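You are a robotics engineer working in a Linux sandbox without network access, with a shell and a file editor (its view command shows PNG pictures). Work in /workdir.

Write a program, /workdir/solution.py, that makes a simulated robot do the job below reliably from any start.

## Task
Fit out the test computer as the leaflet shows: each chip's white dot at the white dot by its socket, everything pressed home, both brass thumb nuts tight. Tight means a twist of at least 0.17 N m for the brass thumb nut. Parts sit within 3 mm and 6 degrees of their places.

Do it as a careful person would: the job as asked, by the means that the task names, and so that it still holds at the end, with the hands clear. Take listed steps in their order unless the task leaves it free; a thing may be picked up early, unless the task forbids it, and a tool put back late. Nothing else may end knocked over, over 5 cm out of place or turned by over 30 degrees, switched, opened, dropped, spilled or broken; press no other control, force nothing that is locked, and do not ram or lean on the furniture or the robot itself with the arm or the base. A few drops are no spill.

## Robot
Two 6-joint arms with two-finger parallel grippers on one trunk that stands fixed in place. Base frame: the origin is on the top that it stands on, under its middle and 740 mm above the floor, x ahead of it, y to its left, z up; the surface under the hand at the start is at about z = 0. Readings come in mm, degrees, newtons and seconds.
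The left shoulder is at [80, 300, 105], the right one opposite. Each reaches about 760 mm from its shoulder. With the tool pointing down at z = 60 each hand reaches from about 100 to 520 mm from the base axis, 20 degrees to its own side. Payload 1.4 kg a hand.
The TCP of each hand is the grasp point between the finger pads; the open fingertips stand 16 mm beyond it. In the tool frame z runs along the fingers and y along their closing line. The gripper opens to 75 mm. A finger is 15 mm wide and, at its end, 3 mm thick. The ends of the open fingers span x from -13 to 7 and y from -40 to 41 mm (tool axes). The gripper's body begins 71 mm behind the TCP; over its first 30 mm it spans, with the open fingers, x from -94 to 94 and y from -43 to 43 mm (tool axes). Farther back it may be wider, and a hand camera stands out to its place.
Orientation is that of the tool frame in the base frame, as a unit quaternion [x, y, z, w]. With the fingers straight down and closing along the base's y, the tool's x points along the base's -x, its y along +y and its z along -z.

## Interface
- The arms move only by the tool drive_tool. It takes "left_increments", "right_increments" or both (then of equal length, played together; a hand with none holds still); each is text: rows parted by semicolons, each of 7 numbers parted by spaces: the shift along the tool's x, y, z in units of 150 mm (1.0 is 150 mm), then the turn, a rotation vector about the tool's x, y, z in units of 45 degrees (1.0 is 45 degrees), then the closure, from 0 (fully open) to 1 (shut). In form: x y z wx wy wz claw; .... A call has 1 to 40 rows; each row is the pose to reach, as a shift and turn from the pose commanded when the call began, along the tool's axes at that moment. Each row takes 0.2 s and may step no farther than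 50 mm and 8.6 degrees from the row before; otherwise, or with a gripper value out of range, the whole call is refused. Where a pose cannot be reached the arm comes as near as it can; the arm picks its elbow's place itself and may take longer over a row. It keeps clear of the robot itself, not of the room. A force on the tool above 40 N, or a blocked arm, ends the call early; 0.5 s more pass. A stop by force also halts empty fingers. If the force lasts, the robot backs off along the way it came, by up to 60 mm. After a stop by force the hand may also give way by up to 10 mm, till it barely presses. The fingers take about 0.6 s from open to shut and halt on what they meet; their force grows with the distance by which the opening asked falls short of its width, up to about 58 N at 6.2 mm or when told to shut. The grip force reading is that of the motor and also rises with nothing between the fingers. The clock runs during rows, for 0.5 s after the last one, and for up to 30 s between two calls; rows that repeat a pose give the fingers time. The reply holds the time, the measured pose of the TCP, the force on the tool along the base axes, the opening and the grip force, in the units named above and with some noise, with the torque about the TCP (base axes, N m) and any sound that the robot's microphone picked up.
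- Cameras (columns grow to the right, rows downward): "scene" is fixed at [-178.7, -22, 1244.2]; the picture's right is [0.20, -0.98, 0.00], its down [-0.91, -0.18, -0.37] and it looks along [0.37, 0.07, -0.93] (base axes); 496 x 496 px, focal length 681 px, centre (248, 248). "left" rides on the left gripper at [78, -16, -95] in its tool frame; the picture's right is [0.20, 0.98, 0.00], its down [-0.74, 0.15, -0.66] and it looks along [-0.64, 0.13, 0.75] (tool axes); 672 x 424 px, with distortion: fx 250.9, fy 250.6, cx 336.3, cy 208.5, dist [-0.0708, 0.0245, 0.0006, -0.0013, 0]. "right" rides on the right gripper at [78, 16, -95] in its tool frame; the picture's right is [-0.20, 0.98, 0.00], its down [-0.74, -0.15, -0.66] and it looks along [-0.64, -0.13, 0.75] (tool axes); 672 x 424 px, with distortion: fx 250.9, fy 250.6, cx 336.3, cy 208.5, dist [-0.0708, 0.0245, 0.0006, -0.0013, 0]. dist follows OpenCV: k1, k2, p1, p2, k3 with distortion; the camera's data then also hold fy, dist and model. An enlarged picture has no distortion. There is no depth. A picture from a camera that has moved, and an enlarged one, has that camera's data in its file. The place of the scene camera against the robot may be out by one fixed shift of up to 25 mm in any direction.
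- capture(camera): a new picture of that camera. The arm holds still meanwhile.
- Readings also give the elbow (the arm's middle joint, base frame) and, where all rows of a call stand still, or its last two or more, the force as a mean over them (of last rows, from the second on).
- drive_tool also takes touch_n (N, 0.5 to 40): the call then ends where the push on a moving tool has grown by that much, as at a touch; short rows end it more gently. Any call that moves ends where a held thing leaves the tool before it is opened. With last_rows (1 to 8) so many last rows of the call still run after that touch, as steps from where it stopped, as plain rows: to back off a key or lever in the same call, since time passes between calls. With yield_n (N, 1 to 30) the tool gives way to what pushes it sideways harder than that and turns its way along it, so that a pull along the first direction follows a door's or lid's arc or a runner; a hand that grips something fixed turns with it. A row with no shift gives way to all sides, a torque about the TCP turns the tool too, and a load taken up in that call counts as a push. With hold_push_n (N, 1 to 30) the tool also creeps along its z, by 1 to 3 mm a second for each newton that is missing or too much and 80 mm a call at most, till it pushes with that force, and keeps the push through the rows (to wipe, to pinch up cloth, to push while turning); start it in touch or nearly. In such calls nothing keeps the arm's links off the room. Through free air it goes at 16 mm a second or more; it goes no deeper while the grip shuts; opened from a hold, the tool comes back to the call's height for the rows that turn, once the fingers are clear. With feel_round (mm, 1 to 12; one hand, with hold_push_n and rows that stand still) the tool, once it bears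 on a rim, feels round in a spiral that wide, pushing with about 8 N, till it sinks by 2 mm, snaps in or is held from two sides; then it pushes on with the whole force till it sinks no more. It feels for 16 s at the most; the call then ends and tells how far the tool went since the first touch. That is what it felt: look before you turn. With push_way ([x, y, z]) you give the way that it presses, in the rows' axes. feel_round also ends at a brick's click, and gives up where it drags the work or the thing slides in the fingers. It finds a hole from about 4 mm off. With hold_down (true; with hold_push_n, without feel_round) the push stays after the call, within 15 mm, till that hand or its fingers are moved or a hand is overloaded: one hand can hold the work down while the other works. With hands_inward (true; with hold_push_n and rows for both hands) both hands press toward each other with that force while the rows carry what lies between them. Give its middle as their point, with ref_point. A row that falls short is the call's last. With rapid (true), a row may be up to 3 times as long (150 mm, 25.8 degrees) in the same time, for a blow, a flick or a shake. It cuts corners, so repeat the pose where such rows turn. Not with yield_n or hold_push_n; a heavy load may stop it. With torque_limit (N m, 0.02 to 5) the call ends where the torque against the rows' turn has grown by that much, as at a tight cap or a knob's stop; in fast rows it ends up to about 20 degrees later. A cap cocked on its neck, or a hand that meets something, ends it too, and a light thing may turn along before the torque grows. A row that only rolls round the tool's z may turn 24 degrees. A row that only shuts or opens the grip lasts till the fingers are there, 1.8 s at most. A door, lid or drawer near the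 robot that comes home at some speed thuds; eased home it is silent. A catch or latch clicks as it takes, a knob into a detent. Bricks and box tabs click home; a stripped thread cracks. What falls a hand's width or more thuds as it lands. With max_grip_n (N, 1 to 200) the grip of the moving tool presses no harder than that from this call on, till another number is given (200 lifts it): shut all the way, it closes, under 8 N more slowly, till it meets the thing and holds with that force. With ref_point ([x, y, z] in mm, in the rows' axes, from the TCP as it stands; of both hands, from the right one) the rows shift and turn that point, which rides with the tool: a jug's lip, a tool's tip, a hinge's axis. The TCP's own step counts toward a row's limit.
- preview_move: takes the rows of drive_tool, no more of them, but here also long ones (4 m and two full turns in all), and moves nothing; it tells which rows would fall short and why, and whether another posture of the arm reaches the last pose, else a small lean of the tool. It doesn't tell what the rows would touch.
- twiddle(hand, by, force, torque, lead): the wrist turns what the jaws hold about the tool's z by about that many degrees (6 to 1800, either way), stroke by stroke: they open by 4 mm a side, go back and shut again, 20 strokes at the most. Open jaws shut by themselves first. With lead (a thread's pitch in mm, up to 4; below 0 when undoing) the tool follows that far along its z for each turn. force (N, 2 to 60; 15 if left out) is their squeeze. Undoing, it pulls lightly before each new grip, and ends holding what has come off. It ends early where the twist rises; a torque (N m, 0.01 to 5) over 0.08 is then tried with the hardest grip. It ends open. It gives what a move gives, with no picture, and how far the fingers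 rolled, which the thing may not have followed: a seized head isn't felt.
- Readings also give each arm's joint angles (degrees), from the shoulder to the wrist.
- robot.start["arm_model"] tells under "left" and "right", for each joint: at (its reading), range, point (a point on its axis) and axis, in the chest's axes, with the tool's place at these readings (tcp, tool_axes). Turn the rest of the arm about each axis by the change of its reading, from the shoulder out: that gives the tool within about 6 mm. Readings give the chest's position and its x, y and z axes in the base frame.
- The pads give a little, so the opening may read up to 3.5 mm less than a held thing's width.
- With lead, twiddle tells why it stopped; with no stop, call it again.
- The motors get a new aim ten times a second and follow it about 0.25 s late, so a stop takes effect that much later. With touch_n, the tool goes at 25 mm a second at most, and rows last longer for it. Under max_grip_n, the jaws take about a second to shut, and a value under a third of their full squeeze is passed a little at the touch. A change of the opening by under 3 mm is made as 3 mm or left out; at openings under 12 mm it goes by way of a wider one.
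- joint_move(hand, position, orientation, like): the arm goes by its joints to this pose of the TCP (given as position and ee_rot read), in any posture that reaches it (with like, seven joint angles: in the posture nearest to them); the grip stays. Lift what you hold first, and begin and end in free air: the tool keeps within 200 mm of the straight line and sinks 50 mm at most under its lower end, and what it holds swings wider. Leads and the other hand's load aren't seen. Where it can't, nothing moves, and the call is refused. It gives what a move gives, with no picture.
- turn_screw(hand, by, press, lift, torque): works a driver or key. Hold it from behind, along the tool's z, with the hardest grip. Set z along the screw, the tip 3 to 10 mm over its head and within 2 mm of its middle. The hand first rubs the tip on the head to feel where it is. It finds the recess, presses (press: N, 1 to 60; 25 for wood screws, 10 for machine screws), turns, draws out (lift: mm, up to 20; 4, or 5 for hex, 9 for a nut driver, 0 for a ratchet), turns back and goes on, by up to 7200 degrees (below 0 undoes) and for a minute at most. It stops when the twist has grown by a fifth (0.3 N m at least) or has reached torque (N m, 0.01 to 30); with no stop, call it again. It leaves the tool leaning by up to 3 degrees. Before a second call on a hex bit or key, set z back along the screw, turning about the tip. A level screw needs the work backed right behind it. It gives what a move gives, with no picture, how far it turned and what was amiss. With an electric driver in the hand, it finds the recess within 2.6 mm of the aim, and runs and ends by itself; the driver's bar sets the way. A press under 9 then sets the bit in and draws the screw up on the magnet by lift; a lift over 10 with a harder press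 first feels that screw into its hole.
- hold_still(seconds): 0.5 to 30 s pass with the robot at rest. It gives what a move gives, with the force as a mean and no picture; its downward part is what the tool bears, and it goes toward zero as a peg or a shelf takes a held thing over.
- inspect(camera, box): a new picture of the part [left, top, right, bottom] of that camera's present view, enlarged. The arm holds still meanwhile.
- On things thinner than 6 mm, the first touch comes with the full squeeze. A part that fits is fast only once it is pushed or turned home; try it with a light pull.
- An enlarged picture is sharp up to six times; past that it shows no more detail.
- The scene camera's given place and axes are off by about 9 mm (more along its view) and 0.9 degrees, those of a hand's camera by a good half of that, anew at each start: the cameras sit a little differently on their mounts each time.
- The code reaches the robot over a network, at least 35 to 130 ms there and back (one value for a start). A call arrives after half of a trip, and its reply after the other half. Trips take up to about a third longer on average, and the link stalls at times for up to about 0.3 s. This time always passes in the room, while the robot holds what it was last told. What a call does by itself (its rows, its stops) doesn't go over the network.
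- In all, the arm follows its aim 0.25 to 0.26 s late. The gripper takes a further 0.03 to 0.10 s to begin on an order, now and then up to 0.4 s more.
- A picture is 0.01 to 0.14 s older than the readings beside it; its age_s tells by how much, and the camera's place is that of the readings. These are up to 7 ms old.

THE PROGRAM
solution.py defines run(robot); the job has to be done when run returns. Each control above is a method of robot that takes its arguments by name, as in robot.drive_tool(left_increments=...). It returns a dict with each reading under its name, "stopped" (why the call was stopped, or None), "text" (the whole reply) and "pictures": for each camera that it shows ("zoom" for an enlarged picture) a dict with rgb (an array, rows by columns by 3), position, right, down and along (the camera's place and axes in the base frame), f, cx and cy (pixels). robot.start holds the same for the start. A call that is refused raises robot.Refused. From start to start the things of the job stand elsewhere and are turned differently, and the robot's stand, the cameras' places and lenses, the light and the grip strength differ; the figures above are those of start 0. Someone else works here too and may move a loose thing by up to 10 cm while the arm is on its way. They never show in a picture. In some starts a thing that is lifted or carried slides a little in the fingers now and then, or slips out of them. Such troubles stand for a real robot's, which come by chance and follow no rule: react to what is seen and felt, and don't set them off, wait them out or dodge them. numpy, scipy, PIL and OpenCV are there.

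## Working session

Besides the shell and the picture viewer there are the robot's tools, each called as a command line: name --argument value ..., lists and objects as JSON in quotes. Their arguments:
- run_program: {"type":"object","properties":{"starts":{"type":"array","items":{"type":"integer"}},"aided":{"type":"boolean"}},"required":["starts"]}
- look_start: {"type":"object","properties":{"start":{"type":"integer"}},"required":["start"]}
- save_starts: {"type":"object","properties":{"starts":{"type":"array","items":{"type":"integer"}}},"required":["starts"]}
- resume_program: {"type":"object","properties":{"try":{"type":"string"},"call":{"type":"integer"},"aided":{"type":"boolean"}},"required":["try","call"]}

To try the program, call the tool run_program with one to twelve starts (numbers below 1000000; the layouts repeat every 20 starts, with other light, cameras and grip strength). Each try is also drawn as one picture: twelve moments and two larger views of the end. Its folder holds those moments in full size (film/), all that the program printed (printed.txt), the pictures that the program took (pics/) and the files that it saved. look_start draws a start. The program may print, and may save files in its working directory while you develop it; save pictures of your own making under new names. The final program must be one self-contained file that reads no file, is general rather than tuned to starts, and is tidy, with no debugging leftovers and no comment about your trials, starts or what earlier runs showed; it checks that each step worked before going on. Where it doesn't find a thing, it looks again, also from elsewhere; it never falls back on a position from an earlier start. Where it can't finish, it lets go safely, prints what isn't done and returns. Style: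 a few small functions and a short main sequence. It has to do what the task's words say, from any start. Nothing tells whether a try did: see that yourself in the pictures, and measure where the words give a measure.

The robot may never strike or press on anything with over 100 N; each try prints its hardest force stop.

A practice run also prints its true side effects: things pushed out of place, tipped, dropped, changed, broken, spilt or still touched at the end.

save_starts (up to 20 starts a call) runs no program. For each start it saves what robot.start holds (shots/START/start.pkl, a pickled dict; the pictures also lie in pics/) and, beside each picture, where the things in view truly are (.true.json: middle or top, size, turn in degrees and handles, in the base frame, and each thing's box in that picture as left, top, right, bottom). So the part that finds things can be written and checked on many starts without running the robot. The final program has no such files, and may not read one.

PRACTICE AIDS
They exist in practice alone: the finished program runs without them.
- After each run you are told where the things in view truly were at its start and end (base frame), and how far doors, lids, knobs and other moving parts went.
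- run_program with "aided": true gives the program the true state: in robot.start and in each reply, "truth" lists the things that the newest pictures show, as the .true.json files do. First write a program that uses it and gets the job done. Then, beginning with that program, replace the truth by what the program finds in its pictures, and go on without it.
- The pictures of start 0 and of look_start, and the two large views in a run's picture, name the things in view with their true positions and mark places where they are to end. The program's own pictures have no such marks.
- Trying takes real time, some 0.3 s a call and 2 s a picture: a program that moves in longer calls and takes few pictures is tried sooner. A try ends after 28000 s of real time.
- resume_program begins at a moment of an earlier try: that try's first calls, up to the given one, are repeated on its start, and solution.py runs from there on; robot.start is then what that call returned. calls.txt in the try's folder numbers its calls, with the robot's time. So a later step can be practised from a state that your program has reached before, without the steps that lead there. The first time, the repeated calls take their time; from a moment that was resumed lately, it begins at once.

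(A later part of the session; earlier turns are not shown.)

```bash
cd /workdir && sed -n 960,1440p solution.py
```

```text
        thing.pose = motion @ thing.pose
        return motion

    def contents(self, thing):
        """The parts that stand in a thing, or lie on or against it."""
        return [part for part in self.parts if part.holder is thing or (
            part.holder is None and part not in (thing, self.active.held) and within(part, thing, 4).any())]

    def travel(self, arm, joints):
        load = None if arm.held is None else carry(arm.held.in_hand, arm.held.kind.skin)
        joints = arm.bounded(joints)
        stops = route(arm, joints, self.relief(), load)
        arm.drift = np.eye(4)
        if not arm.drive(arm.sweep([stop - arm.offsets for stop in stops])) or norm(gap(arm.tool, arm.forward(joints))[:3]) > 25:
            raise Trouble("the arm was stopped on its way")

    def try_travel(self, arm, joints):
        with contextlib.suppress(Trouble):
            self.travel(arm, joints)
            return True
        return False

    def look_elsewhere(self, arm, point, along, distances=(200, 260)):
        """Takes the camera to some other place nearby from which it sees this point, if it can along this line."""
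        joints, sights = viewpoints(arm, point, distances, self.relief())
        away = norm(joints - arm.joints, axis=1)
        order = np.argsort(away / 100 + 3 * (away < 20) - 2 * abs(sights @ along) + self.chance.random(len(joints)) / 2)
        any(self.try_travel(arm, joints[k]) for k in order[:3])

    def other(self, arm):
        return self.arms[arm is self.arms[0]]

    def take_up(self, arm):
        """Gets the other arm out of this one's way. A stop of that one has set this one's command anew as well."""
        self.park(self.other(arm))
        if arm is not self.active:
            arm.anchor()
        self.active = arm

    def park(self, arm):
        if abs(arm.joints + arm.offsets - PARKED).max() > 6:
            self.travel(arm, PARKED)
        if arm.opening < 55 and not arm.held:
            arm.grip(60)

    def calibrate(self, arm):
        """Looks at the board and the fingers in many postures, and solves for joint offsets and camera mount.
        Where the board is not found, the next posture lies nearer to one in which it was."""
        self.take_up(arm)
        targets = carry(self.board.pose, [(u, v, PCB) for u, v in ((0, 0), (-60, -30), (60, -30), (40, 40))])
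        relief = self.relief()
        choices = np.concatenate([viewpoints(arm, target, (190, 250, 330), relief)[0] for target in targets])
        cameras, taken, seen, stride = arm.forward(choices) @ arm.mount, [], [], np.inf
        merit = cameras[:, 2, 3] - 2 * norm(np.cross(cameras[:, :3, 3] - targets[0], cameras[:, :3, :3] @ (0, -0.3, 0.95)), axis=1)
        for _ in range(30):
            taken.append(choices[merit.argmax()])
            if self.try_travel(arm, taken[-1]):
                if len(seen) < 4:
                    arm.grip((OPENING, 45, 20, 60)[len(seen)])
                if self.sight_board(arm, len(seen)):
                    seen, stride = seen + taken[-1:], 2 * stride
                    if len(seen) <= 4:
                        self.sight_fingers(arm)
                elif seen:
                    stride = max(apart(taken[-1][None], seen)[0] / 2, 30)
            if len(seen) >= 9:
                arm.calibrated = True
                return
            merit = apart(choices, taken) * (apart(choices, seen) < stride if seen else 1)
        raise Trouble(f"the {arm.side} camera does not find the board")

    def sight_board(self, arm, seen):
        picture = arm.look(corners_of(self.board, 10 if seen else 150))
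        others = arm.hand(picture) + self.things(self.board)
        if seen:
            doubt = (8, 8, 8, 2, 2, 2) if seen < 4 else (3, 3, 3, 0.8, 0.8, 0.8)
            place = self.board.pose
        else:
            doubt, (_, place) = (3, 3, 3, 1, 1, 1), find_board(picture, others, self.board.pose[:2, 3], 220, (8, 8, 8, 2.5, 2.5, 4))
            if place is None:
                return False
        found = fit(picture, [Thing(BOARD, place)], others, doubt, picture.pose, tries=12, enough=0.65)
        if found.score < 0.5 or found.count < 80:
            return False
        if not seen:
            arm.tint = table_tint(picture, found.motion @ place)
        self.add_sighting(arm, picture, found, place, (0.7, 0.7, 0.7, 0.2, 0.2, 0.2))
        return True

    def sight_fingers(self, arm):
        picture = arm.look(carry(arm.tool, list(itertools.product((7,), (-50, 50), (20, -35)))))
        *fingers, palm = arm.hand(picture)
        found = fit(picture, fingers, [palm] + self.things(), (4, 4, 4, 0.4, 0.4, 0.4), picture.pose, tries=10)
        if found.score > 0.55:
            self.add_sighting(arm, picture, found, palm.pose @ ROUNDING, (0.1, 0.1, 0.3, 0.02, 0.02, 0.1), False)

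    def add_sighting(self, arm, picture, found, place, noise, of_board=True):
        spread = inv(found.weight + 1e-3 * np.eye(6)) + np.diag(np.square(noise))
        seen = inv(picture.pose) @ found.motion @ place
        self.sightings.append((arm, arm.joints, inv(seen), np.linalg.cholesky(inv(spread)).T, of_board))
        self.solve()

    def solve(self):
        """The joint offsets, camera mounts and board pose that suit all sightings best."""
        def misses(values):
            rows = [values[:24] / np.tile([2] * 6 + [4] * 3 + [0.5] * 3, 2)]
            for arm, own in zip(self.arms, values[:24].reshape(2, 12)):
                arm.offsets, arm.camera_error = own[:6], pose(own[6:9], own[9:])
            self.board.pose = flat(*values[24:26], 0, values[26])
            for arm, joints, seen, weight, of_board in self.sightings:
                place = inv(arm.forward(joints + arm.offsets)) @ self.board.pose if of_board else np.eye(4)
                rows.append(weight @ gap(np.eye(4), inv(arm.mount) @ place @ seen))
            return np.concatenate(rows)

        now = [np.r_[arm.offsets, gap(np.eye(4), arm.camera_error)] for arm in self.arms]
        start = np.r_[now[0], now[1], self.board.pose[:2, 3], heading(self.board.pose[:, 0])]
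        misses(least_squares(misses, start, loss="soft_l1", f_scale=2, ftol=1e-4, max_nfev=12).x)


# ---------------------------------------------------------------- finding things

AREA = np.array([(u, v, 0) for u in range(-385, 386, 35) for v in range(-370, 191, 35)])
LOOKOUTS = np.array([(swing, *bend, pitch, yaw, roll) for swing, bend, pitch, yaw, roll in itertools.product(
    range(-140, 141, 20), ((-20, 85), (-15, 120), (0, 90), (15, 90), (25, 60), (35, 60)), (35, 60, 83), (70, 90, 110), (-100, -50, 0, 50, 100))])


def fitted_as(part):
    return FUSE if part.kind is LYING_FUSE else part.kind


def missing(cell):
    """The holders and kinds of parts that are yet to be found."""
    wanted = Counter(kind for kind, _ in SEATS) - Counter(map(fitted_as, cell.parts))
    return [shape for shape in (TRAY, RACK) if all(holder.shape is not shape for holder in cell.holders)] + list(wanted.elements())


def in_view(arm, cameras, points):
    """For each camera pose and point, from 0 to 1: how well the point shows past the fingers."""
    offsets = points - cameras[:, None, :3, 3]
    x, y, z = np.moveaxis(offsets @ cameras[:, :3, :3], -1, 0)
    distance, (wide, high) = norm(offsets, axis=2), arm.lens.centre / arm.lens.f * 0.9
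    shown = (abs(x) < wide * z) & (abs(y) < high * z) & ((y < -0.15 * z) | (abs(x) > 0.8 * z))
    return shown * np.clip((520 - distance) / 120, 0, 1) * np.clip(-offsets[..., 2] / distance / 0.2 - 2.8, 0, 1)


def resting(relief, part, eye):
    """The poses along the line of sight in which a part would rest on what is there, the nearest to this one first."""
    ray = part.pose[:3, 3] - eye
    shifts = np.outer(np.arange(-25, 25, 0.25), ray / -ray[2])
    sunk = np.r_[False, relief.intrusion(carry(part.pose, part.kind.skin) + shifts[1:, None], 0) > 0.3, True]
    return [pose(shift) @ part.pose for shift in sorted(shifts[np.diff(sunk.astype(int)) > 0], key=norm)]


def alone(relief, part):
    """Whether a part lies on the table, with nothing beside it that it could lean on."""
    return part.pose[2, 3] < 1 and relief.intrusion(carry(raised(part.pose, -part.pose[2, 3]), part.kind.skin), 1) <= MARGINS[1] + 2


def admit(cell, part):
    """Adds a part to the known ones, if such a one is missing and there is room for it."""
    if fitted_as(part) in missing(cell) and all(within(part, other, (0.5, 0.5, -1)).mean() < 0.1 for other in cell.parts):
        cell.parts.append(part)


def middle_of(kind):
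    return pose(kind.shape.bounds[0].mean(0))


def in_full_view(arm, picture, part):
    pixels = picture.pixels(carry(part.pose, part.kind.skin))
    return np.mean(picture.holds(pixels) & (cast(picture, pixels, arm.hand(picture))[2] < 0)) > 0.93


def fit_holder(cell, arm, holder, doubt):
    picture = arm.look(corners_of(holder, 3 * doubt))
    found = fit(picture, [holder, Thing(COVER[holder.shape], holder.pose)], arm.hand(picture) + cell.things(holder),
                (doubt, doubt, 0.5, 0.3, 0.3, doubt * 0.6), tries=10, enough=0.8)
    return picture, found


def find_holder(cell, arm, holder, least):
    _, found = fit_holder(cell, arm, holder, 7)
    if found.score > least and found.count > 150:
        cell.shift(holder, found.motion)
        cell.holders.append(holder)


def find_stock(cell, arm, holder, least):
    """Looks for the missing parts in the places that this holder has for them."""
    picture, found = fit_holder(cell, arm, holder, 3)
    if found.score < 0.65 or found.count < 100:
        return
    picture.pose = cell.shift(holder, found.motion) @ inv(found.motion) @ picture.pose
    others, wanted = arm.hand(picture) + cell.things(), missing(cell)
    guesses = [Part(kind, holder.pose @ place, holder) for kind, place in STOCK[holder.shape] if kind in wanted]
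    fits = [(fit(picture, [part], others, PLAY[holder.shape]), part) for part in guesses if in_full_view(arm, picture, part)]
    for found, part in sorted(fits, key=lambda pair: -pair[0].score):
        part.pose = found.motion @ part.pose
        if found.score > least and found.count > 40 and right_colour(picture, part, arm.hand(picture) + cell.things()):
            admit(cell, part)


def fit_loose(cell, arm, picture, part, guesses):
    """Gives the part the pose that fits best, from guesses with their doubt and its frame, either way round.
    Where they fit nearly as well, one that lies level goes first.

    Tells the score, and by how much the other way round falls short of it."""
    others, middle, ways = arm.hand(picture) + cell.things(part), middle_of(part.kind), []
    for turn in (0, 180) if part.kind in (LYING_FUSE, *CHIPS) else (0,):
        fits = []
        for guess, doubt, frame in guesses:
            guess = guess @ middle @ flat(0, 0, 0, turn) @ inv(middle)
            found = fit(picture, [Thing(part.shape, guess)], others, doubt, frame, 8, 0.85)
            fits.append((found.score * (found.count > 25), found.motion @ guess, 0.12 * (doubt[3] < 1)))
        ways.append(max(fits, key=lambda way: way[0] + way[2]))
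    score, part.pose, _ = max(ways, key=lambda way: way[0] + way[2])
    return score * right_colour(picture, part, others), abs(ways[0][0] - (ways[1][0] if ways[1:] else 0))


def find_loose(cell, arm, part, least):
    """Looks closely at a place where a part may lie: flat on the table, else on or against another thing."""
    picture, relief, middle = arm.look(corners_of(part, 15)), Relief(cell.things()), middle_of(part.kind)
    span, part.seen_from = 0.6 * np.ptp(part.kind.skin, axis=0).max() + 15, picture.pose[:3, 3]
    _, part.pose = next(spot(picture, part.shape, part.pose @ flat(*middle[:2, 3]), span, 0.7), (0, part.pose))
    if in_full_view(arm, picture, part):
        guesses = [(guess, (3, 3, 3, *[0.5 if alone(relief, Part(part.kind, guess)) else 12] * 2, 6), guess @ middle)
                   for guess in resting(relief, part, part.seen_from)[:3]]
        if fit_loose(cell, arm, picture, part, guesses)[0] > least - 0.2:
            part.pose = resting(relief, part, part.seen_from)[0]
            admit(cell, part)


def parallax(part, eyes):
    """The sine of the angle between the first line of sight to a part and those from these places."""
    first, rays = part.seen_from - part.pose[:3, 3], eyes - part.pose[:3, 3]
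    return norm(np.cross(first, rays), axis=-1) / norm(first) / norm(rays, axis=-1)


def confirm(cell, arm, part, least):
    """A second look at a loose part, from elsewhere, tells how far off along the first line of sight it lies."""
    picture, middle, relief = arm.look(corners_of(part, 15)), middle_of(part.kind), Relief(cell.things(part))
    if not in_full_view(arm, picture, part):
        return
    centre, level = (part.pose @ middle)[:3, 3], alone(relief, part)
    lying = resting(relief, Part(part.kind, flat(*centre, heading(part.pose[:, 0])) @ inv(middle)), part.seen_from)[0]
    frame = pose(centre, Rotation.align_vectors([part.seen_from - centre], [(0, 0, 1)])[0].as_rotvec(degrees=True))
    guesses = [(lying, (4, 4, 2, 0.5, 0.5, 4), lying @ middle)] + [(part.pose, (1.5, 1.5, 7, 8, 8, 8), frame)] * (not level)
    score, lead = fit_loose(cell, arm, picture, part, guesses)
    if score < least - 0.25:
        cell.parts.remove(part)
        return
    rest = resting(relief, part, picture.pose[:3, 3])[0]
    if level or part.pose[2, 3] < 0 or abs(part.pose[2, 3] - rest[2, 3]) < (4.5 if part.pose[2, 2] > 0.999 else 2.5):
        part.pose = rest
    part.seen_from = None if lead > 0.1 else picture.pose[:3, 3]


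def candidates(cell, arm, picture, shape, turn):
    """Likely places on the table that no known thing accounts for."""
    screens = arm.hand(picture) + [Thing(ROOM, cell.board.pose), Thing(STANDS, np.eye(4))]
    for score, place in itertools.islice(spot(picture, shape, cell.board.pose @ flat(0, -90), 480, 2, turn), 30):
        middle = carry(place, shape.bounds[0].mean(0))
        near = norm(carry(cell.board.pose, AREA) - middle, axis=1).min() < 35 and norm(middle - picture.pose[:3, 3]) < 520
        _, paint, (seen,) = cast(picture, picture.pixels(middle[None]), screens + cell.things())
        on_top = seen >= len(screens) and score > 0.3 and likeness(np.log(paint[0, :3] + DARK), shape.paints[0]) < 0.3
        if score > 0.15 and near and (seen < 0 or on_top):
            yield place


def unsure(cell):
    return [part for part in cell.parts if part.seen_from is not None]


def lacking(cell):
    """The known holders that may hold a missing part."""
    return [holder for holder in cell.holders if any(kind in missing(cell) for kind, _ in STOCK[holder.shape])]


def relocate_board(cell, arm, picture):
    """Looks for the board in this picture, round where it was. Tells whether it is found."""
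    score, place = find_board(picture, arm.hand(picture), cell.board.pose[:2, 3], 220, (4, 4, 2, 0.6, 0.6, 4))
    if score > 0.45:
        cell.shift(cell.board, place @ inv(cell.board.pose))
    return score > 0.45


def search(cell, arm, least):
    """Looks for all that is missing in the present view; a fit has to have about the least score."""
    picture = arm.view([0, 0, *map(int, arm.lens.size)])
    found = fit(picture, [cell.board], arm.hand(picture) + cell.things(cell.board), (2, 2, 2, 0.7, 0.7, 0.7), picture.pose, 4)
    if found.score > 0.5 and found.count > 60:
        arm.drift, picture.pose = inv(found.motion) @ arm.drift, inv(found.motion) @ picture.pose
    elif found.score < 0.3 and found.count > 200:
        relocate_board(cell, arm, picture)
    for shape in (RACK, TRAY):
        for place in itertools.islice(candidates(cell, arm, picture, shape, 45), 3 * (shape in missing(cell))):
            if shape in missing(cell):
                find_holder(cell, arm, Thing(shape, place), least)
    for holder in cell.holders:
        shown = in_view(arm, picture.pose[None], carry(holder.pose, holder.shape.points[::20])).mean()
        if shown > 0.3:
            find_stock(cell, arm, holder, least)
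        if shown > 0.7:
            cell.searched.add(holder.shape)
    for part in unsure(cell):
        if in_view(arm, picture.pose[None], part.pose[None, :3, 3]) > 0.7 and parallax(part, picture.pose[:3, 3]) > 0.3:
            confirm(cell, arm, part, least)
    for part in cell.dropped:
        if fitted_as(part) in missing(cell) and in_view(arm, picture.pose[None], part.pose[None, :3, 3]) > 0.7:
            find_loose(cell, arm, Part(part.kind, part.pose), least)
    for kind in (BAR, SINK, NUT, FUSE, *CHIPS * (TRAY in cell.searched)):
        loose = LYING_FUSE if kind is FUSE else kind
        for place in itertools.islice(candidates(cell, arm, picture, loose.shape, 90), 3 * (kind in missing(cell))):
            if kind in missing(cell):
                find_loose(cell, arm, Part(loose, place), least)


def survey(cell, enough, around):
    """Looks over the table from one place after another, first around this point, till enough() holds."""
    points = carry(cell.board.pose, AREA)
    need = 0.1 + np.exp(-(norm(points - around, axis=1) / 250) ** 2)
    lookouts = list(itertools.product(cell.arms, LOOKOUTS))
    cameras = np.concatenate([arm.forward(LOOKOUTS) @ arm.mount for arm in cell.arms])
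    views, eyes, fresh = in_view(cell.arms[0], cameras, points), cameras[:, :3, 3], np.ones(len(cameras))
    for count in range(20):
        if enough() and not unsure(cell):
            return
        focus = sum(0.8 ** count * (norm(points - holder.pose[:3, 3], axis=1) < 100) for holder in lacking(cell))
        merit = views @ (need + focus) * (not enough())
        for part in unsure(cell):
            shown = in_view(cell.arms[0], cameras, corners_of(part, 15)).min(1) * np.clip(parallax(part, eyes) / 0.15 - 2, 0, 1)
            merit += shown * 2000 / norm(eyes - part.pose[:3, 3], axis=1)
        merit *= fresh * np.repeat((1, 0.7) if cell.active.side == "right" else (1, 0.4), len(LOOKOUTS))
        relief = cell.relief()
        best = next(k for k in np.argsort(-merit) if intrusion(lookouts[k][0], lookouts[k][1][None], relief, OPENING, wide=True)[0] == 0)
        arm, joints = lookouts[best]
        fresh *= 1 - np.exp(-(norm(eyes - eyes[best], axis=1) / 30) ** 2)
        cell.take_up(arm)
        if cell.try_travel(arm, joints):
            search(cell, arm, max(0.8 - 0.02 * count, 0.6))
            need *= 1 - 0.75 * views[best]


def fallen(cell, part):
    """A part as it would lie, had it fallen straight down."""
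    kind, spot_below = LYING_FUSE if part.kind is FUSE else part.kind, flat(*part.pose[:2, 3], 0, heading(part.pose[:, 0]))
    return Part(kind, raised(spot_below, Relief(cell.things()).intrusion(carry(spot_below, kind.skin), 0)))


def look_for(cell, gone, around):
    """Forgets where a thing was, with all that was in it, and finds whatever is missing."""
    cell.parts = [part for part in cell.parts if gone is None or gone not in (part, part.holder)]
    cell.holders = [holder for holder in cell.holders if holder is not gone]
    cell.dropped = [fallen(cell, gone)] if isinstance(gone, Part) and gone.arm and gone.kind not in (MEMORY, *CARDS) else []
    survey(cell, lambda: not missing(cell), around)


# ---------------------------------------------------------------- picking and carrying

MOST_SWING = 60


def grip_at(x, y, bite, turn, tilt):
    """The tool's pose with its pads over this point and the lowest corner of the fingertips at this height."""
    tool = flat(0, 0, 0, turn) @ pose(turn=(0, 180 + tilt, 0))
    pad, tips = carry(tool, (1 - 4.5 * np.clip(tilt / 25, -1, 1), 0, 16)), carry(tool, [(7, 0, 16), (-5, 0, 16)])
    return flat(x - pad[0], y - pad[1], bite - tips[:, 2].min()) @ tool


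@functools.cache
def grips(kind, by_ends):
    """Tool poses, in the part's frame, that take it from above by its sides or by its ends; and a cost for each."""
    tools, costs = [], []
    spots = [kind.middle] if by_ends else [(offset, kind.middle[1]) for offset in kind.offsets]
    tilts, bites = (0, -10, 10, -15, 15, -20, 20, 24, 27, -30, 30, -38, -46), (kind.bite, (kind.bite + kind.height) / 2)
    for turn, tilt, (x, y), bite in itertools.product((0, 180), tilts, spots, bites[:1] if kind is LYING_FUSE else bites):
        tools.append(grip_at(x, y, bite, turn + 90 * by_ends, tilt))
        costs.append(abs(tilt) / (5 if kind is LYING_FUSE else 10) + abs(x - spots[0][0]) / 8 + 6 * (bite > kind.bite))
    return np.array(tools), np.array(costs)


def lean(in_fuse):
    """The angle from a fuse's axis to the tool's, about their closing line."""
    return np.degrees(np.arctan2(in_fuse[..., 0, 2], -in_fuse[..., 2, 2]))


def swung(in_fuse, angle):
    """The tool's pose in a fuse's frame once the fuse has been swung between the pads by this angle."""
    return FUSE_HEAD @ pose(turn=(0, angle, 0)) @ inv(FUSE_HEAD) @ in_fuse


def swingable(in_fuse):
    """Whether a grip has the head of a fuse well between the pads, so that it can be swung about it."""
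    x, _, z = (inv(in_fuse) @ FUSE_HEAD)[:, :3, 3].T
    return (abs(x - 1) < 2.6) & (z < 14.8) & (abs(lean(in_fuse)) < 92)


def hurdle(arm, tools, relief, opening):
    """For each row of tool poses: a cost for nearing things or the arm's limits; infinite where one of them can't be taken,
    or the first one can't be come at from above."""
    joints = arm.inverse(tools)
    slack = arm.slack(joints).min(1)
    cost = np.where(slack > 2, 8 / np.maximum(slack, 2) + np.maximum(60 - joints[:, :, 2].min(1), 0) / 10, np.inf)
    for column in joints.transpose(1, 0, 2):
        rows = np.flatnonzero(np.isfinite(cost))
        if len(rows):
            depth = intrusion(arm, column[rows], relief, opening)
            cost[rows] += np.where(depth > 3, np.inf, 2 * depth) + np.maximum(6 - elbow_room(arm, column[rows], opening) / 3, 0) ** 2
    rows = np.flatnonzero(np.isfinite(cost))
    if len(rows):
        cost[rows[intrusion(arm, above(arm, joints[rows, 0], 65), relief, opening, wide=True) > 2]] = np.inf
    return cost


@dataclass
class Move:
    """A part's pose, as turned to suit the grip, and the pose to which that arm can carry it; the tool's pose on each."""
    cost: float
    arm: Arm
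    part: Part
    width: float
    start: np.ndarray
    grip: np.ndarray
    goal: np.ndarray
    hold: np.ndarray
    direct: bool = False


def descent(arm, tools):
    return np.stack([lifted(arm, tools, height) for height in (0, 12, 24)], -3)


def takings(arm, relief, part, skew):
    """Tool poses that take a part with the pads at this skew to its sides, its width between them, and the cost of each
    with the part either way round. The pads turn it till its sides or its ends lie against them."""
    by_ends, middle = skew > 45, flat(*part.kind.middle)
    takes = middle @ flat(0, 0, 0, skew - 90 * by_ends) @ inv(middle) @ grips(part.kind, by_ends)[0]
    width = abs(flat(0, 0, 0, skew)[:2, 1]) @ (part.kind.length, part.kind.width)
    costs = np.array([hurdle(arm, descent(arm, part.pose @ flat(0, 0, 0, turn) @ takes), relief, width + 10) for turn in part.kind.turns])
    return takes, width, costs + (3 * by_ends + abs(skew - 90 * by_ends) / 5 if width < OPENING - 15 else np.inf)


def wipe(cell, arm, relief, in_fuse, angle):
    """Where a held fuse can be swung by this angle, or by as much of it as will go at once: the cost,
    the pose of the fuse against a post, its way from there, and the tool's pose on it."""
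    angle = np.clip(angle, -MOST_SWING, MOST_SWING)
    side, reach, hold = np.sign(angle), FUSE_HEAD[2, 3] * abs(np.sin(np.radians(angle))), swung(in_fuse, angle)
    way = np.array([flat(side * away, 0, height) for away, height in ((reach + 8, -12), (reach + 4, -21), (0, 0), (12, 10))])
    walls = np.array([cell.board.pose @ flat(*post, 56, yaw) @ flat(side * 6.9, 0) for post in POSTS for yaw in range(30, 360, 60)])
    costs = hurdle(arm, walls[:, None] @ way @ hold, relief, FUSE.width)
    return costs.min(), walls[costs.argmin()], way, hold


def awkward(cell, part):
    """A cost for taking a part where that has failed before, or a fuse that lies aslant."""
    return 8 * sum(norm(miss - part.pose[:3, 3]) < 12 for miss in cell.misses) + 15 * (part.kind is LYING_FUSE and part.pose[2, 2] < 0.98)


def plan(cell, arm, relief, part, goal, kind=None, skew=0):
    """The best way for this arm to carry a part to a goal: a seat for that kind, else a place on the table."""
    (takes, width, taking), (puts, costs) = takings(arm, relief, part, skew), grips(part.kind, skew > 45)
    way = [flat(0, 0, height) for height in ((0, kind.depth + 3, kind.depth + 14) if kind else (0, 12, 24))]
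    way += [flat(0, 0, kind.depth, -turn) for turn in (50, 100) if kind is NUT]
    way += [pose(turn=(0, tilt, 0)) for tilt in (-5, 5) if kind is FUSE and not skew]
    if kind is FUSE and part.kind is LYING_FUSE:
        rows, tilts = np.transpose(list(itertools.product(np.flatnonzero(swingable(inv(LIE) @ takes)), range(-30, 31, 10))))
        takes, taking, swings = takes[rows], taking[:, rows], lean(inv(LIE) @ takes[rows]) - tilts
        puts = np.array([swung(inv(LIE) @ take, swing) for take, swing in zip(takes, swings)])
        costs = np.where(abs(swings) < 110, costs[rows] + abs(swings) / 40 + abs(tilts) / 8, np.inf)
    goals = [goal @ flat(0, 0, 0, turn) for turn in (kind or part.kind).turns]
    putting = np.array([hurdle(arm, end @ np.array(way) @ puts[:, None], relief, width + 6) for end in goals])
    total = costs + taking.min(0) + 2 * putting.min(0) + awkward(cell, part) + 3 * cell.setbacks * cell.chance.random(len(costs))
    for row in np.argsort(total)[:np.isfinite(total).sum()] if kind is FUSE and part.kind is LYING_FUSE else ():
        if row == total.argmin():
            total[row] += sum(wipe(cell, arm, relief, swung(inv(LIE) @ takes[row], done), swings[row] - done)[0]
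                              for done in (0, 0.6 * swings[row])) / 8
    best = total.argmin()
    start = part.pose @ flat(0, 0, 0, part.kind.turns[taking[:, best].argmin()])
    return Move(total[best], arm, part, width, start, takes[best], goals[putting[:, best].argmin()], puts[best], kind is not None)
```

```bash
cd /workdir && sed -n 1440,1800p solution.py
```

```text
def cheapest(moves):
    return min(moves, key=lambda move: move.cost)


def free_places(cell, *arms):
    """Places on the table with room round them, those that suit these arms best first."""
    points = carry(cell.board.pose, AREA)
    points = points[(cell.relief().intrusion(points[:, None], 3) < MARGINS[3] + 1) & (points[:, 0] > 100)]
    stretch = np.max([abs(abs(points[:, 0] + 1j * points[:, 1] - arm.foot) - 340) for arm in arms], 0)
    return points[np.argsort(stretch)]


def resting_on(tool, point):
    """The tool's pose, shifted so that its shut fingertips rest on this point."""
    tips = carry(tool, list(itertools.product((7, -5), (-2.6, 2.6), (16,))))
    return pose(point - tips[tips[:, 2] < tips[:, 2].min() + 1].mean(0)) @ tool


def drags(cell, relief, part):
    """Moves that draw a loose part into the open under the shut fingertips: in a way that does not tip it, and not
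    behind the robot, where the table ends. Fingers that lean far to one side hold it badly."""
    kind, body, moves = part.kind, carry(part.pose, part.kind.skin), []
    top = carry(part.pose, (*kind.middle, kind.height - 0.5))
    tilts = np.array(list(itertools.product(range(0, 360, 15), (-48, -38, -20, 0, 20, 38, 48), (-38, -20, 0, 15, 30))))
    tools = np.array([resting_on(flat(0, 0, 0, yaw) @ pose(turn=(bank, 0, 0)) @ pose(turn=(0, 180 + tilt, 0)), top) for yaw, bank, tilt in tilts])
    leaning = abs(tilts[:, 1:]).sum(1) / 15 + 18 * (abs(tilts[:, 1]) > 30)
    starts = [hurdle(arm, descent(arm, tools), relief, 0) + leaning for arm in cell.arms]
    for bearing, length in itertools.product(range(0, 360, 20), (35, 70)):
        shift = flat(0, 0, 0, bearing)[:3, 0] * length
        rubs = relief.intrusion(body + np.linspace(0, shift, 15)[:, None] + (0, 0, 1), 0)
        tips = any(2.2 * kind.height * abs(shift @ part.pose[:3, :2]) / length > (kind.length, kind.width))
        goal = flat(*(part.pose[:2, 3] + shift[:2]), 0, heading(part.pose[:, 0]))
        if rubs.max() > rubs[0] or tips or goal[0, 3] < min(part.pose[0, 3], 0):
            continue
        after = min(takings(arm, relief, Part(kind, goal), 0)[2].min() for arm in cell.arms) + relief.intrusion(carry(goal, kind.skin), 2) / 4
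        for arm, start in zip(cell.arms, starts):
            rows = np.argsort(start)[:30]
            costs = start[rows] + hurdle(arm, np.array([pose(shift * k / 3) for k in (1, 2, 3)]) @ tools[rows, None], relief, 0) / 2
            grip = inv(part.pose) @ tools[rows[costs.argmin()]]
            moves.append(Move(3 + costs.min() + min(after, 16) / 2, arm, part, 0, part.pose, grip, pose(shift) @ part.pose, grip))
    return moves


def relays(cell, relief, part, kind, seat):
    """Moves that take a part to a place on the table from which it can get to its seat."""
    lifts = [(takings(arm, relief, part, skew)[2].min(), skew, arm)
             for arm in cell.arms for skew in ((0,) if kind is NUT else (0, -15, 15, -28, 28, -38, 38, 90, 75, 105, 60, 120))]
    lifts.sort(key=lambda lift: lift[0])
    moves = drags(cell, relief, part) if part.holder is None and lifts[0][0] + awkward(cell, part) > 8 else []
    for cost, skew, first in lifts[:4]:
        for second in cell.arms if np.isfinite(cost) else []:
            for place in free_places(cell, first, second)[:6]:
                options = [plan(cell, first, relief, part, flat(*place, yaw), None, skew) for yaw in range(0, 360 // len(part.kind.turns), 30)]
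                for there in options:
                    if np.isfinite(there.cost):
                        there.cost += plan(cell, second, relief, Part(part.kind, there.goal), seat, kind).cost
                if np.isfinite(cheapest(options).cost):
                    return moves + options
    return moves


def choose(cell, kind, seat):
    """The move that brings a part of this kind to its seat, or else nearer to it."""
    parts = [part for part in cell.parts if fitted_as(part) is kind and not part.home]
    reliefs = {part: cell.relief(part) for part in [part for part in parts if within(part, Thing(kind.shape, seat), 2).any()] or parts}
    moves = [plan(cell, arm, relief, part, seat, kind, 90 * (part.kind is FUSE)) for arm in cell.arms for part, relief in reliefs.items()]
    if moves and cheapest(moves).cost > 14 and kind not in (MEMORY, *CARDS):
        moves += [move for part, relief in reliefs.items() for move in relays(cell, relief, part, kind, seat)]
    if not moves:
        raise Trouble(f"no {kind.name} is in sight")
    if cheapest(moves).cost == np.inf:
        raise Lost(parts[cell.setbacks % len(parts)])
    return cheapest(moves)


def sight(cell, arm, anchor, points, doubt=(2, 2, 2, 0.6, 0.6, 0.6), least=0.45, needed=True):
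    """Looks at these points and learns from the anchor, a thing that stands still, where the tool truly is.
    Where the look is not needed, the anchor is only taken for lost if it ought to show well and does not."""
    if arm.held:
        arm.held.pose = arm.tool @ arm.held.in_hand
        points = [*points, *corners_of(arm.held, 4)]
    picture = arm.look(points)
    body = [anchor] + [part for part in cell.parts if part.home and anchor is cell.board]
    others = arm.hand(picture) + cell.things(*body)
    found = fit(picture, body, others, doubt, flat(*np.mean(points, 0)), 8, 0.65 if anchor is cell.board else 0.85)
    if found.score > least:
        arm.drift, picture.pose = inv(found.motion) @ arm.drift, inv(found.motion) @ picture.pose
    elif needed or (found.score < 0.2 and len(visible_edges(picture, body, others).points) > 80):
        raise Lost(anchor)
    return picture


def support(cell, part):
    """The holder or the board that a part rests in, else the part itself."""
    return part.holder or (cell.board if within(part, cell.board, 0).all() else part)


def see_part(cell, arm, part, first=False):
    """Looks at a part that is to be picked up, for the first time from nearby, or again with the fingers round it."""
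    anchor, doubt = support(cell, part), 5 if first else 1
    if anchor is part:
        height = 0.6 if part.kind is LYING_FUSE and part.pose[2, 3] < 1 else 2
        return sight(cell, arm, part, corners_of(part, 2.5 * doubt), (doubt, doubt, height, 0.6, 0.6, doubt), 0.4, first)
    picture = sight(cell, arm, anchor, corners_of(part, 15 + 15 * doubt), (doubt, doubt, 2, 0.6, 0.6, doubt / 2), 0.45, first)
    if anchor.shape is RACK:
        part.pose = flat(*part.pose[:3, 3], heading(part.pose[:, 0]))    # held upright, it does not bind in its slot
        return
    play = PLAY[TRAY][1:] if anchor.shape is TRAY else (doubt / 2, 0.3, 1, 1, 2)
    found = fit(picture, [part], arm.hand(picture) + cell.things(part), (doubt, *play), tries=6)
    if found.score > 0.58:
        part.pose = found.motion @ part.pose
    elif first:
        raise Lost(part)


def between_pads(kind, in_hand):
    """The pose in the hand once the pads have centred and squared the part."""
    axis, squared, centre = in_hand[:3, abs(in_hand[1, :2]).argmax()], np.eye(4), (*kind.middle, kind.bite)
    squared[:3, :3] = Rotation.align_vectors([(0, np.sign(axis[1]), 0)], [axis])[0].as_matrix() @ in_hand[:3, :3]
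    squared[:3, 3] = carry(in_hand, centre) * (1, 0, 1) - carry(squared, centre)
    return squared


def see_held(cell, arm, picture):
    """The pose of the held part by this picture, allowing for a slide in the fingers."""
    part = arm.held
    part.pose = arm.tool @ part.in_hand
    others, pads = arm.hand(picture) + cell.things(part), arm.tool @ flat(0, 0, 12)
    if part.kind in (FUSE, MEMORY, *CARDS):
        firm = fit(picture, [part], others, (0.5, 0.3, 0.3, 0.2, 0.3, 0.3), pads, 4, 0.85)
        play = (0.3, 0.4, 0.8 if part.kind is FUSE else 4, 2.5, 0.2, 0.3)
        slid = fit(picture, [part], others, play, flat(*pads[:3, 3], heading(pads[:, 1])), 10, 0.9)
    else:
        firm = fit(picture, [part], others, (0.3, 0.7, 0.3, 1, 0.3, 1), pads, 4)
        slid = fit(picture, [part], others, (2, 0.7, 2.5, 1, 5, 1), pads, 10, 0.9)
    if slid.score > firm.score + 0.15 and slid.count > 0.7 * firm.count:
        part.in_hand, firm = between_pads(part.kind, inv(arm.tool) @ slid.motion @ part.pose), slid
    part.pose = firm.motion @ part.pose


def show_held(cell, arm, doubt=5):
    """Holds the part up to the other hand's camera, face on, to see with both cameras how it sits between the fingers.
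    Tells whether that could be made out."""
    part, viewer, mirror = arm.held, cell.other(arm), (np.sign(arm.foot.imag), 1, 1, 1, 1, 1)
    cell.travel(arm, SHOWING * mirror + cell.chance.uniform(-3, 3, 6))
    own = arm.look(corners_of(Thing(part.shape, arm.tool @ part.in_hand), 12))
    part.pose, fingers, pads = arm.tool @ part.in_hand, arm.fingers(arm.tool), arm.tool @ flat(0, 0, 12)
    picture = viewer.glance(WATCHING * mirror, np.r_[corners_of(part, 12), carry(arm.tool, [(-60, 0, -55), (20, 0, -55)])])
    others = [Thing(PALM_SHAPE, arm.tool)] + viewer.hand(picture) + cell.things(part)
    picture.pose = inv(fit(picture, [part] + fingers, others, (3, 3, 3, 0.7, 0.7, 0.7), pads, 10, 0.6).motion) @ picture.pose
    hand = fit(picture, fingers, [part] + others, (2, 0.1, 2, 0.1, 1, 0.1), pads, 10, 0.9)
    picture.pose = inv(hand.motion) @ picture.pose
    held = fit_views([(view, fingers + others) for view in (picture, own)], [part], (3, 0.2, 3, 0.2, doubt, 0.3), pads, 2 * doubt, 0.85)
    clear = min(held.score, hand.score) > 0.4
    if clear:
        part.in_hand = between_pads(part.kind, inv(arm.tool) @ held.motion @ part.pose)
    return clear


def approach(cell, move, opening):
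    """Brings the hand by sight to just above its grip on the part. Tells the way up from there."""
    arm, part, grip = move.arm, move.part, move.grip
    part.pose = move.start
    cell.take_up(arm)
    arm.grip(opening)
    cell.travel(arm, above(arm, arm.inverse(part.pose @ grip), 60))
    see_part(cell, arm, part, first=True)
    arm.drift = cell.shift(support(cell, part), inv(arm.drift)) @ arm.drift
    way = descent(arm, part.pose @ grip)
    rise = (way[1] - way[0])[:3, 3] / 12
    arm.settle(way[1], tries=1)
    see_part(cell, arm, part)
    arm.settle(pose(5 * rise) @ part.pose @ grip, within=0.8)
    return rise


def drag(cell, move):
    arm, shift, base = move.arm, (move.goal - move.start)[:3, 3], beneath(cell, move.part)
    rise = approach(cell, move, 0)
    tools = [pose(shift * share) @ move.part.pose @ move.grip for share in np.linspace(0, 1, 15)]
    arm.slide(-6 * rise, 2)
    arm.follow(tools[:1] * 4 + tools, 10 if move.part.kind is SINK else 5)
    back_off(arm, 40)
    cell.parts = [part for part in cell.parts if part is not base]
    look_for(cell, move.part, move.goal[:3, 3])


def beneath(cell, part):
    """The holder that a part stands in, or a loose part that it lies on or against; else None."""
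    return part.holder or next((other for other in cell.parts if other is not part and not other.holder and within(part, other, 3).any()), None)


def stays(cell, arm, base):
    """Whether a thing has stayed where it is as a part was lifted off it."""
    picture, arm.held.pose = arm.look(corners_of(base)), arm.tool @ arm.held.in_hand
    found = fit(picture, [base], arm.hand(picture) + cell.things(base), (2, 2, 2, 0.6, 0.6, 1), tries=4)
    return found.score > (0.5 if base in cell.holders else 0.35) and (found.motion @ base.pose - base.pose)[2, 3] < 8


def touch_down(cell, arm, part, grip, rise):
    """Lets the fingertips down onto the table, which tells their height, till they stand at their grip on the part."""
    for _ in range(3):
        arm.slide(-11 * rise, 2)
        height = arm.tip_height(arm.tool)
        if abs(height) > 4:
            raise Trouble(f"the fingers do not get round the {part.kind.name}")
        arm.drift = raised(arm.drift, -height)
        sight(cell, arm, part, corners_of(part, 4), (1.5, 1.5, 0.15, 0.3, 0.3, 1), 0.3, needed=False)
        if abs((inv(arm.tool) @ part.pose @ grip)[0, 3]) < (1.3 if part.kind is LYING_FUSE else 2.5):
            return
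        arm.slide(11 * rise)
        arm.settle(pose(5 * rise) @ part.pose @ grip, within=0.8)
    raise Trouble(f"the fingers can't be set beside the {part.kind.name}")


def pick(cell, move):
    arm, part, grip = move.arm, move.part, move.grip
    way, relief = descent(arm, move.start @ grip)[None], cell.relief(part)
    cell.misses.append(move.start[:3, 3])
    rise = approach(cell, move, move.width + next((play - 4 for play in (32, 24) if hurdle(arm, way, relief, move.width + play)[0] < 2), 10))
    if arm.tip_height(part.pose @ grip) < 1 and part.pose[2, 2] > 0.995:
        touch_down(cell, arm, part, grip, rise)
    else:
        arm.slide(-(4 if isinstance(beneath(cell, part), Part) else 5.5) * rise, 2)
        see_part(cell, arm, part)
    if norm(gap(arm.tool, part.pose @ grip)[:3]) > 6:
        raise Trouble(f"the fingers do not get round the {part.kind.name}")
    arm.grip(0, 50)
    if not 0.15 * move.width < arm.width < move.width + 3:
        raise Lost(part)
    lift(cell, arm, part, rise)
    cell.misses.pop()


def lift(cell, arm, part, rise):
    """Lifts the gripped part. Where it is fast, or the thing beneath it comes along, it is put back."""
    arm.held, arm.held_width, holder, base = part, arm.width, part.holder, beneath(cell, part)
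    part.arm, part.in_hand, part.holder, part.placed = arm, between_pads(part.kind, inv(arm.tool) @ part.pose), None, False
    low = arm.tool[2, 3]
    arm.slide(26 * rise)
    if arm.tool[2, 3] < low + 5 or (base and not stays(cell, arm, base)):
        arm.slide(-28 * rise, 2)
        if holder is cell.board:
            arm.press(part.kind.push, part.in_hand[:3, 3])
        let_go(arm)
        part.holder, part.placed = holder, holder is cell.board
        raise Lost(base or part)
    part.place = None


def let_go(arm):
    part, arm.held = arm.held, None
    part.pose = arm.tool @ part.in_hand
    arm.grip(arm.width + 12)


def put_down(cell, arm, place):
    part = arm.held
    cell.travel(arm, arm.inverse(raised(place, 14) @ inv(part.in_hand)))
    arm.settle(raised(place, 7) @ inv(part.in_hand), tries=1)
    arm.slide((0, 0, -12), 2)
    let_go(arm)
    part.pose = place
    back_off(arm, 40)


# ---------------------------------------------------------------- seating

NUDGES = [(0, 0), (0, 0), (0.9, 0), (-0.9, 0), (1.8, 0), (-1.8, 0), (0, 0.6), (0, -0.6)]


def see_board(cell, arm, seat):
    """An enlarged picture of a seat; where the board does not show well in it, a wider one."""
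    def around(span):
        return carry(seat, list(itertools.product((-span, span), (10 - span, span - 10), (0, PCB - seat[2, 3]))))

    with contextlib.suppress(Lost):
        return sight(cell, arm, cell.board, around(40))
    expected = arm.drift @ seat
    sight(cell, arm, cell.board, around(120), (12, 12, 3, 1, 1, 4))
    if norm(gap(expected, arm.drift @ seat) * (1, 1, 0, 0, 0, 3)) > 7:
        raise Lost(cell.board)
    return sight(cell, arm, cell.board, around(40), least=0.3)


def swing_fuse(cell, arm, angle):
    """Swings the held fuse between the pads: held lightly, it is wiped up along a post."""
    cost, wall, way, hold = wipe(cell, arm, cell.relief(), inv(arm.held.in_hand), angle)
    if cost == np.inf:
        raise Trouble("there is no room to stand the fuse up")
    cell.travel(arm, arm.inverse(wall @ way[0] @ hold))
    see_board(cell, arm, wall)
    arm.settle(wall @ way[1] @ hold, within=1)
    arm.grip(0, 3)
    side, reach, aways = np.sign(angle), abs(way[1, 0, 3]) - 4, []
    for push in range(6, 45, 3):
        arm.follow([wall @ flat(side * (reach - push), 0, min(push - 24, 8)) @ hold])
        aways.append(side * (inv(wall) @ arm.tool @ inv(hold))[0, 3])
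        if aways[-1] < 0.5 or sum(away < 2.5 for away in aways) > 2:
            break
    arm.grip(0, 50)
    arm.held.in_hand = inv(hold)
    arm.follow([wall @ way[3] @ hold])


def stand_up(cell, arm, seat, tilt):
    """Turns a fuse that was picked up lying till it can go into its seat, at best from fingers with this tilt."""
    part, way = arm.held, np.array([[raised(seat, height) for height in (0, 9, 20)]])
    part.kind, part.in_hand = FUSE, part.in_hand @ LIE
    for attempt in range(5):
        if not any(show_held(cell, arm, doubt) for doubt in (25 if attempt else 5, 25)):
            raise Trouble("the fuse does not sit well in the fingers")
        angle = lean(inv(part.in_hand))
        if abs(angle - tilt) < 6 + 2 * attempt or (abs(angle) < 33 and hurdle(arm, way @ inv(part.in_hand), cell.relief(), FUSE.width + 6) < 4):
            return
        swing_fuse(cell, arm, angle - tilt)
    raise Trouble("the fuse can't be stood up")


def hover(cell, arm, seat):
    if arm.held.kind not in (*CHIPS, SINK):
        show_held(cell, arm)
    cell.travel(arm, arm.inverse(raised(seat, arm.held.kind.depth + 14) @ inv(arm.held.in_hand)))


def line_up(cell, arm, goal):
    """Brings the held part to this pose by sight."""
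    part = arm.held
    for within in (0.7, 0.7, 0.8, 0.9, 1.1, 1.5, 2.5):
        see_held(cell, arm, see_board(cell, arm, goal))
        feet = corners_of(part)[::2]
        miss = carry(goal @ inv(part.pose), feet) - feet
        if norm(miss * (1, 1, 0.25), axis=1).max() < within:
            return
        arm.settle(goal @ inv(part.pose) @ arm.tool, carry(inv(arm.tool), feet), 0.55, 4)
    raise Trouble(f"the {part.kind.name} can't be lined up")


def proud(part, seat):
    """How far the higher end of a part stands out of its seat."""
    ends = part.shape.bounds[0, :, :1] * (1, 0, 0)
    return carry(inv(seat) @ part.pose, ends)[:, 2].max()


def push_in(cell, arm, seat, force):
    """Lets the held part down and pushes. Tells whether it went in: it then sinks under the push, and is seen to be down
    or stays under a light pull. One that did not is left raised."""
    part, kind = arm.held, arm.held.kind
    arm.slide((0, 0, -proud(part, seat) - 2), 2)
    landed = arm.tool[2, 3]
    arm.press(force, part.in_hand[:3, 3])
    if kind.depth < 3:
        return True
    for more in (6, 10):
        if landed - arm.tool[2, 3] > 1.5:
            arm.press(kind.push + more, part.in_hand[:3, 3])
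        sunk = landed - arm.tool[2, 3]
        see_held(cell, arm, see_board(cell, arm, seat))
        if proud(part, seat) < kind.home + 1.5 and (sunk > 0.45 * kind.depth or kind is BAR):
            return True
```

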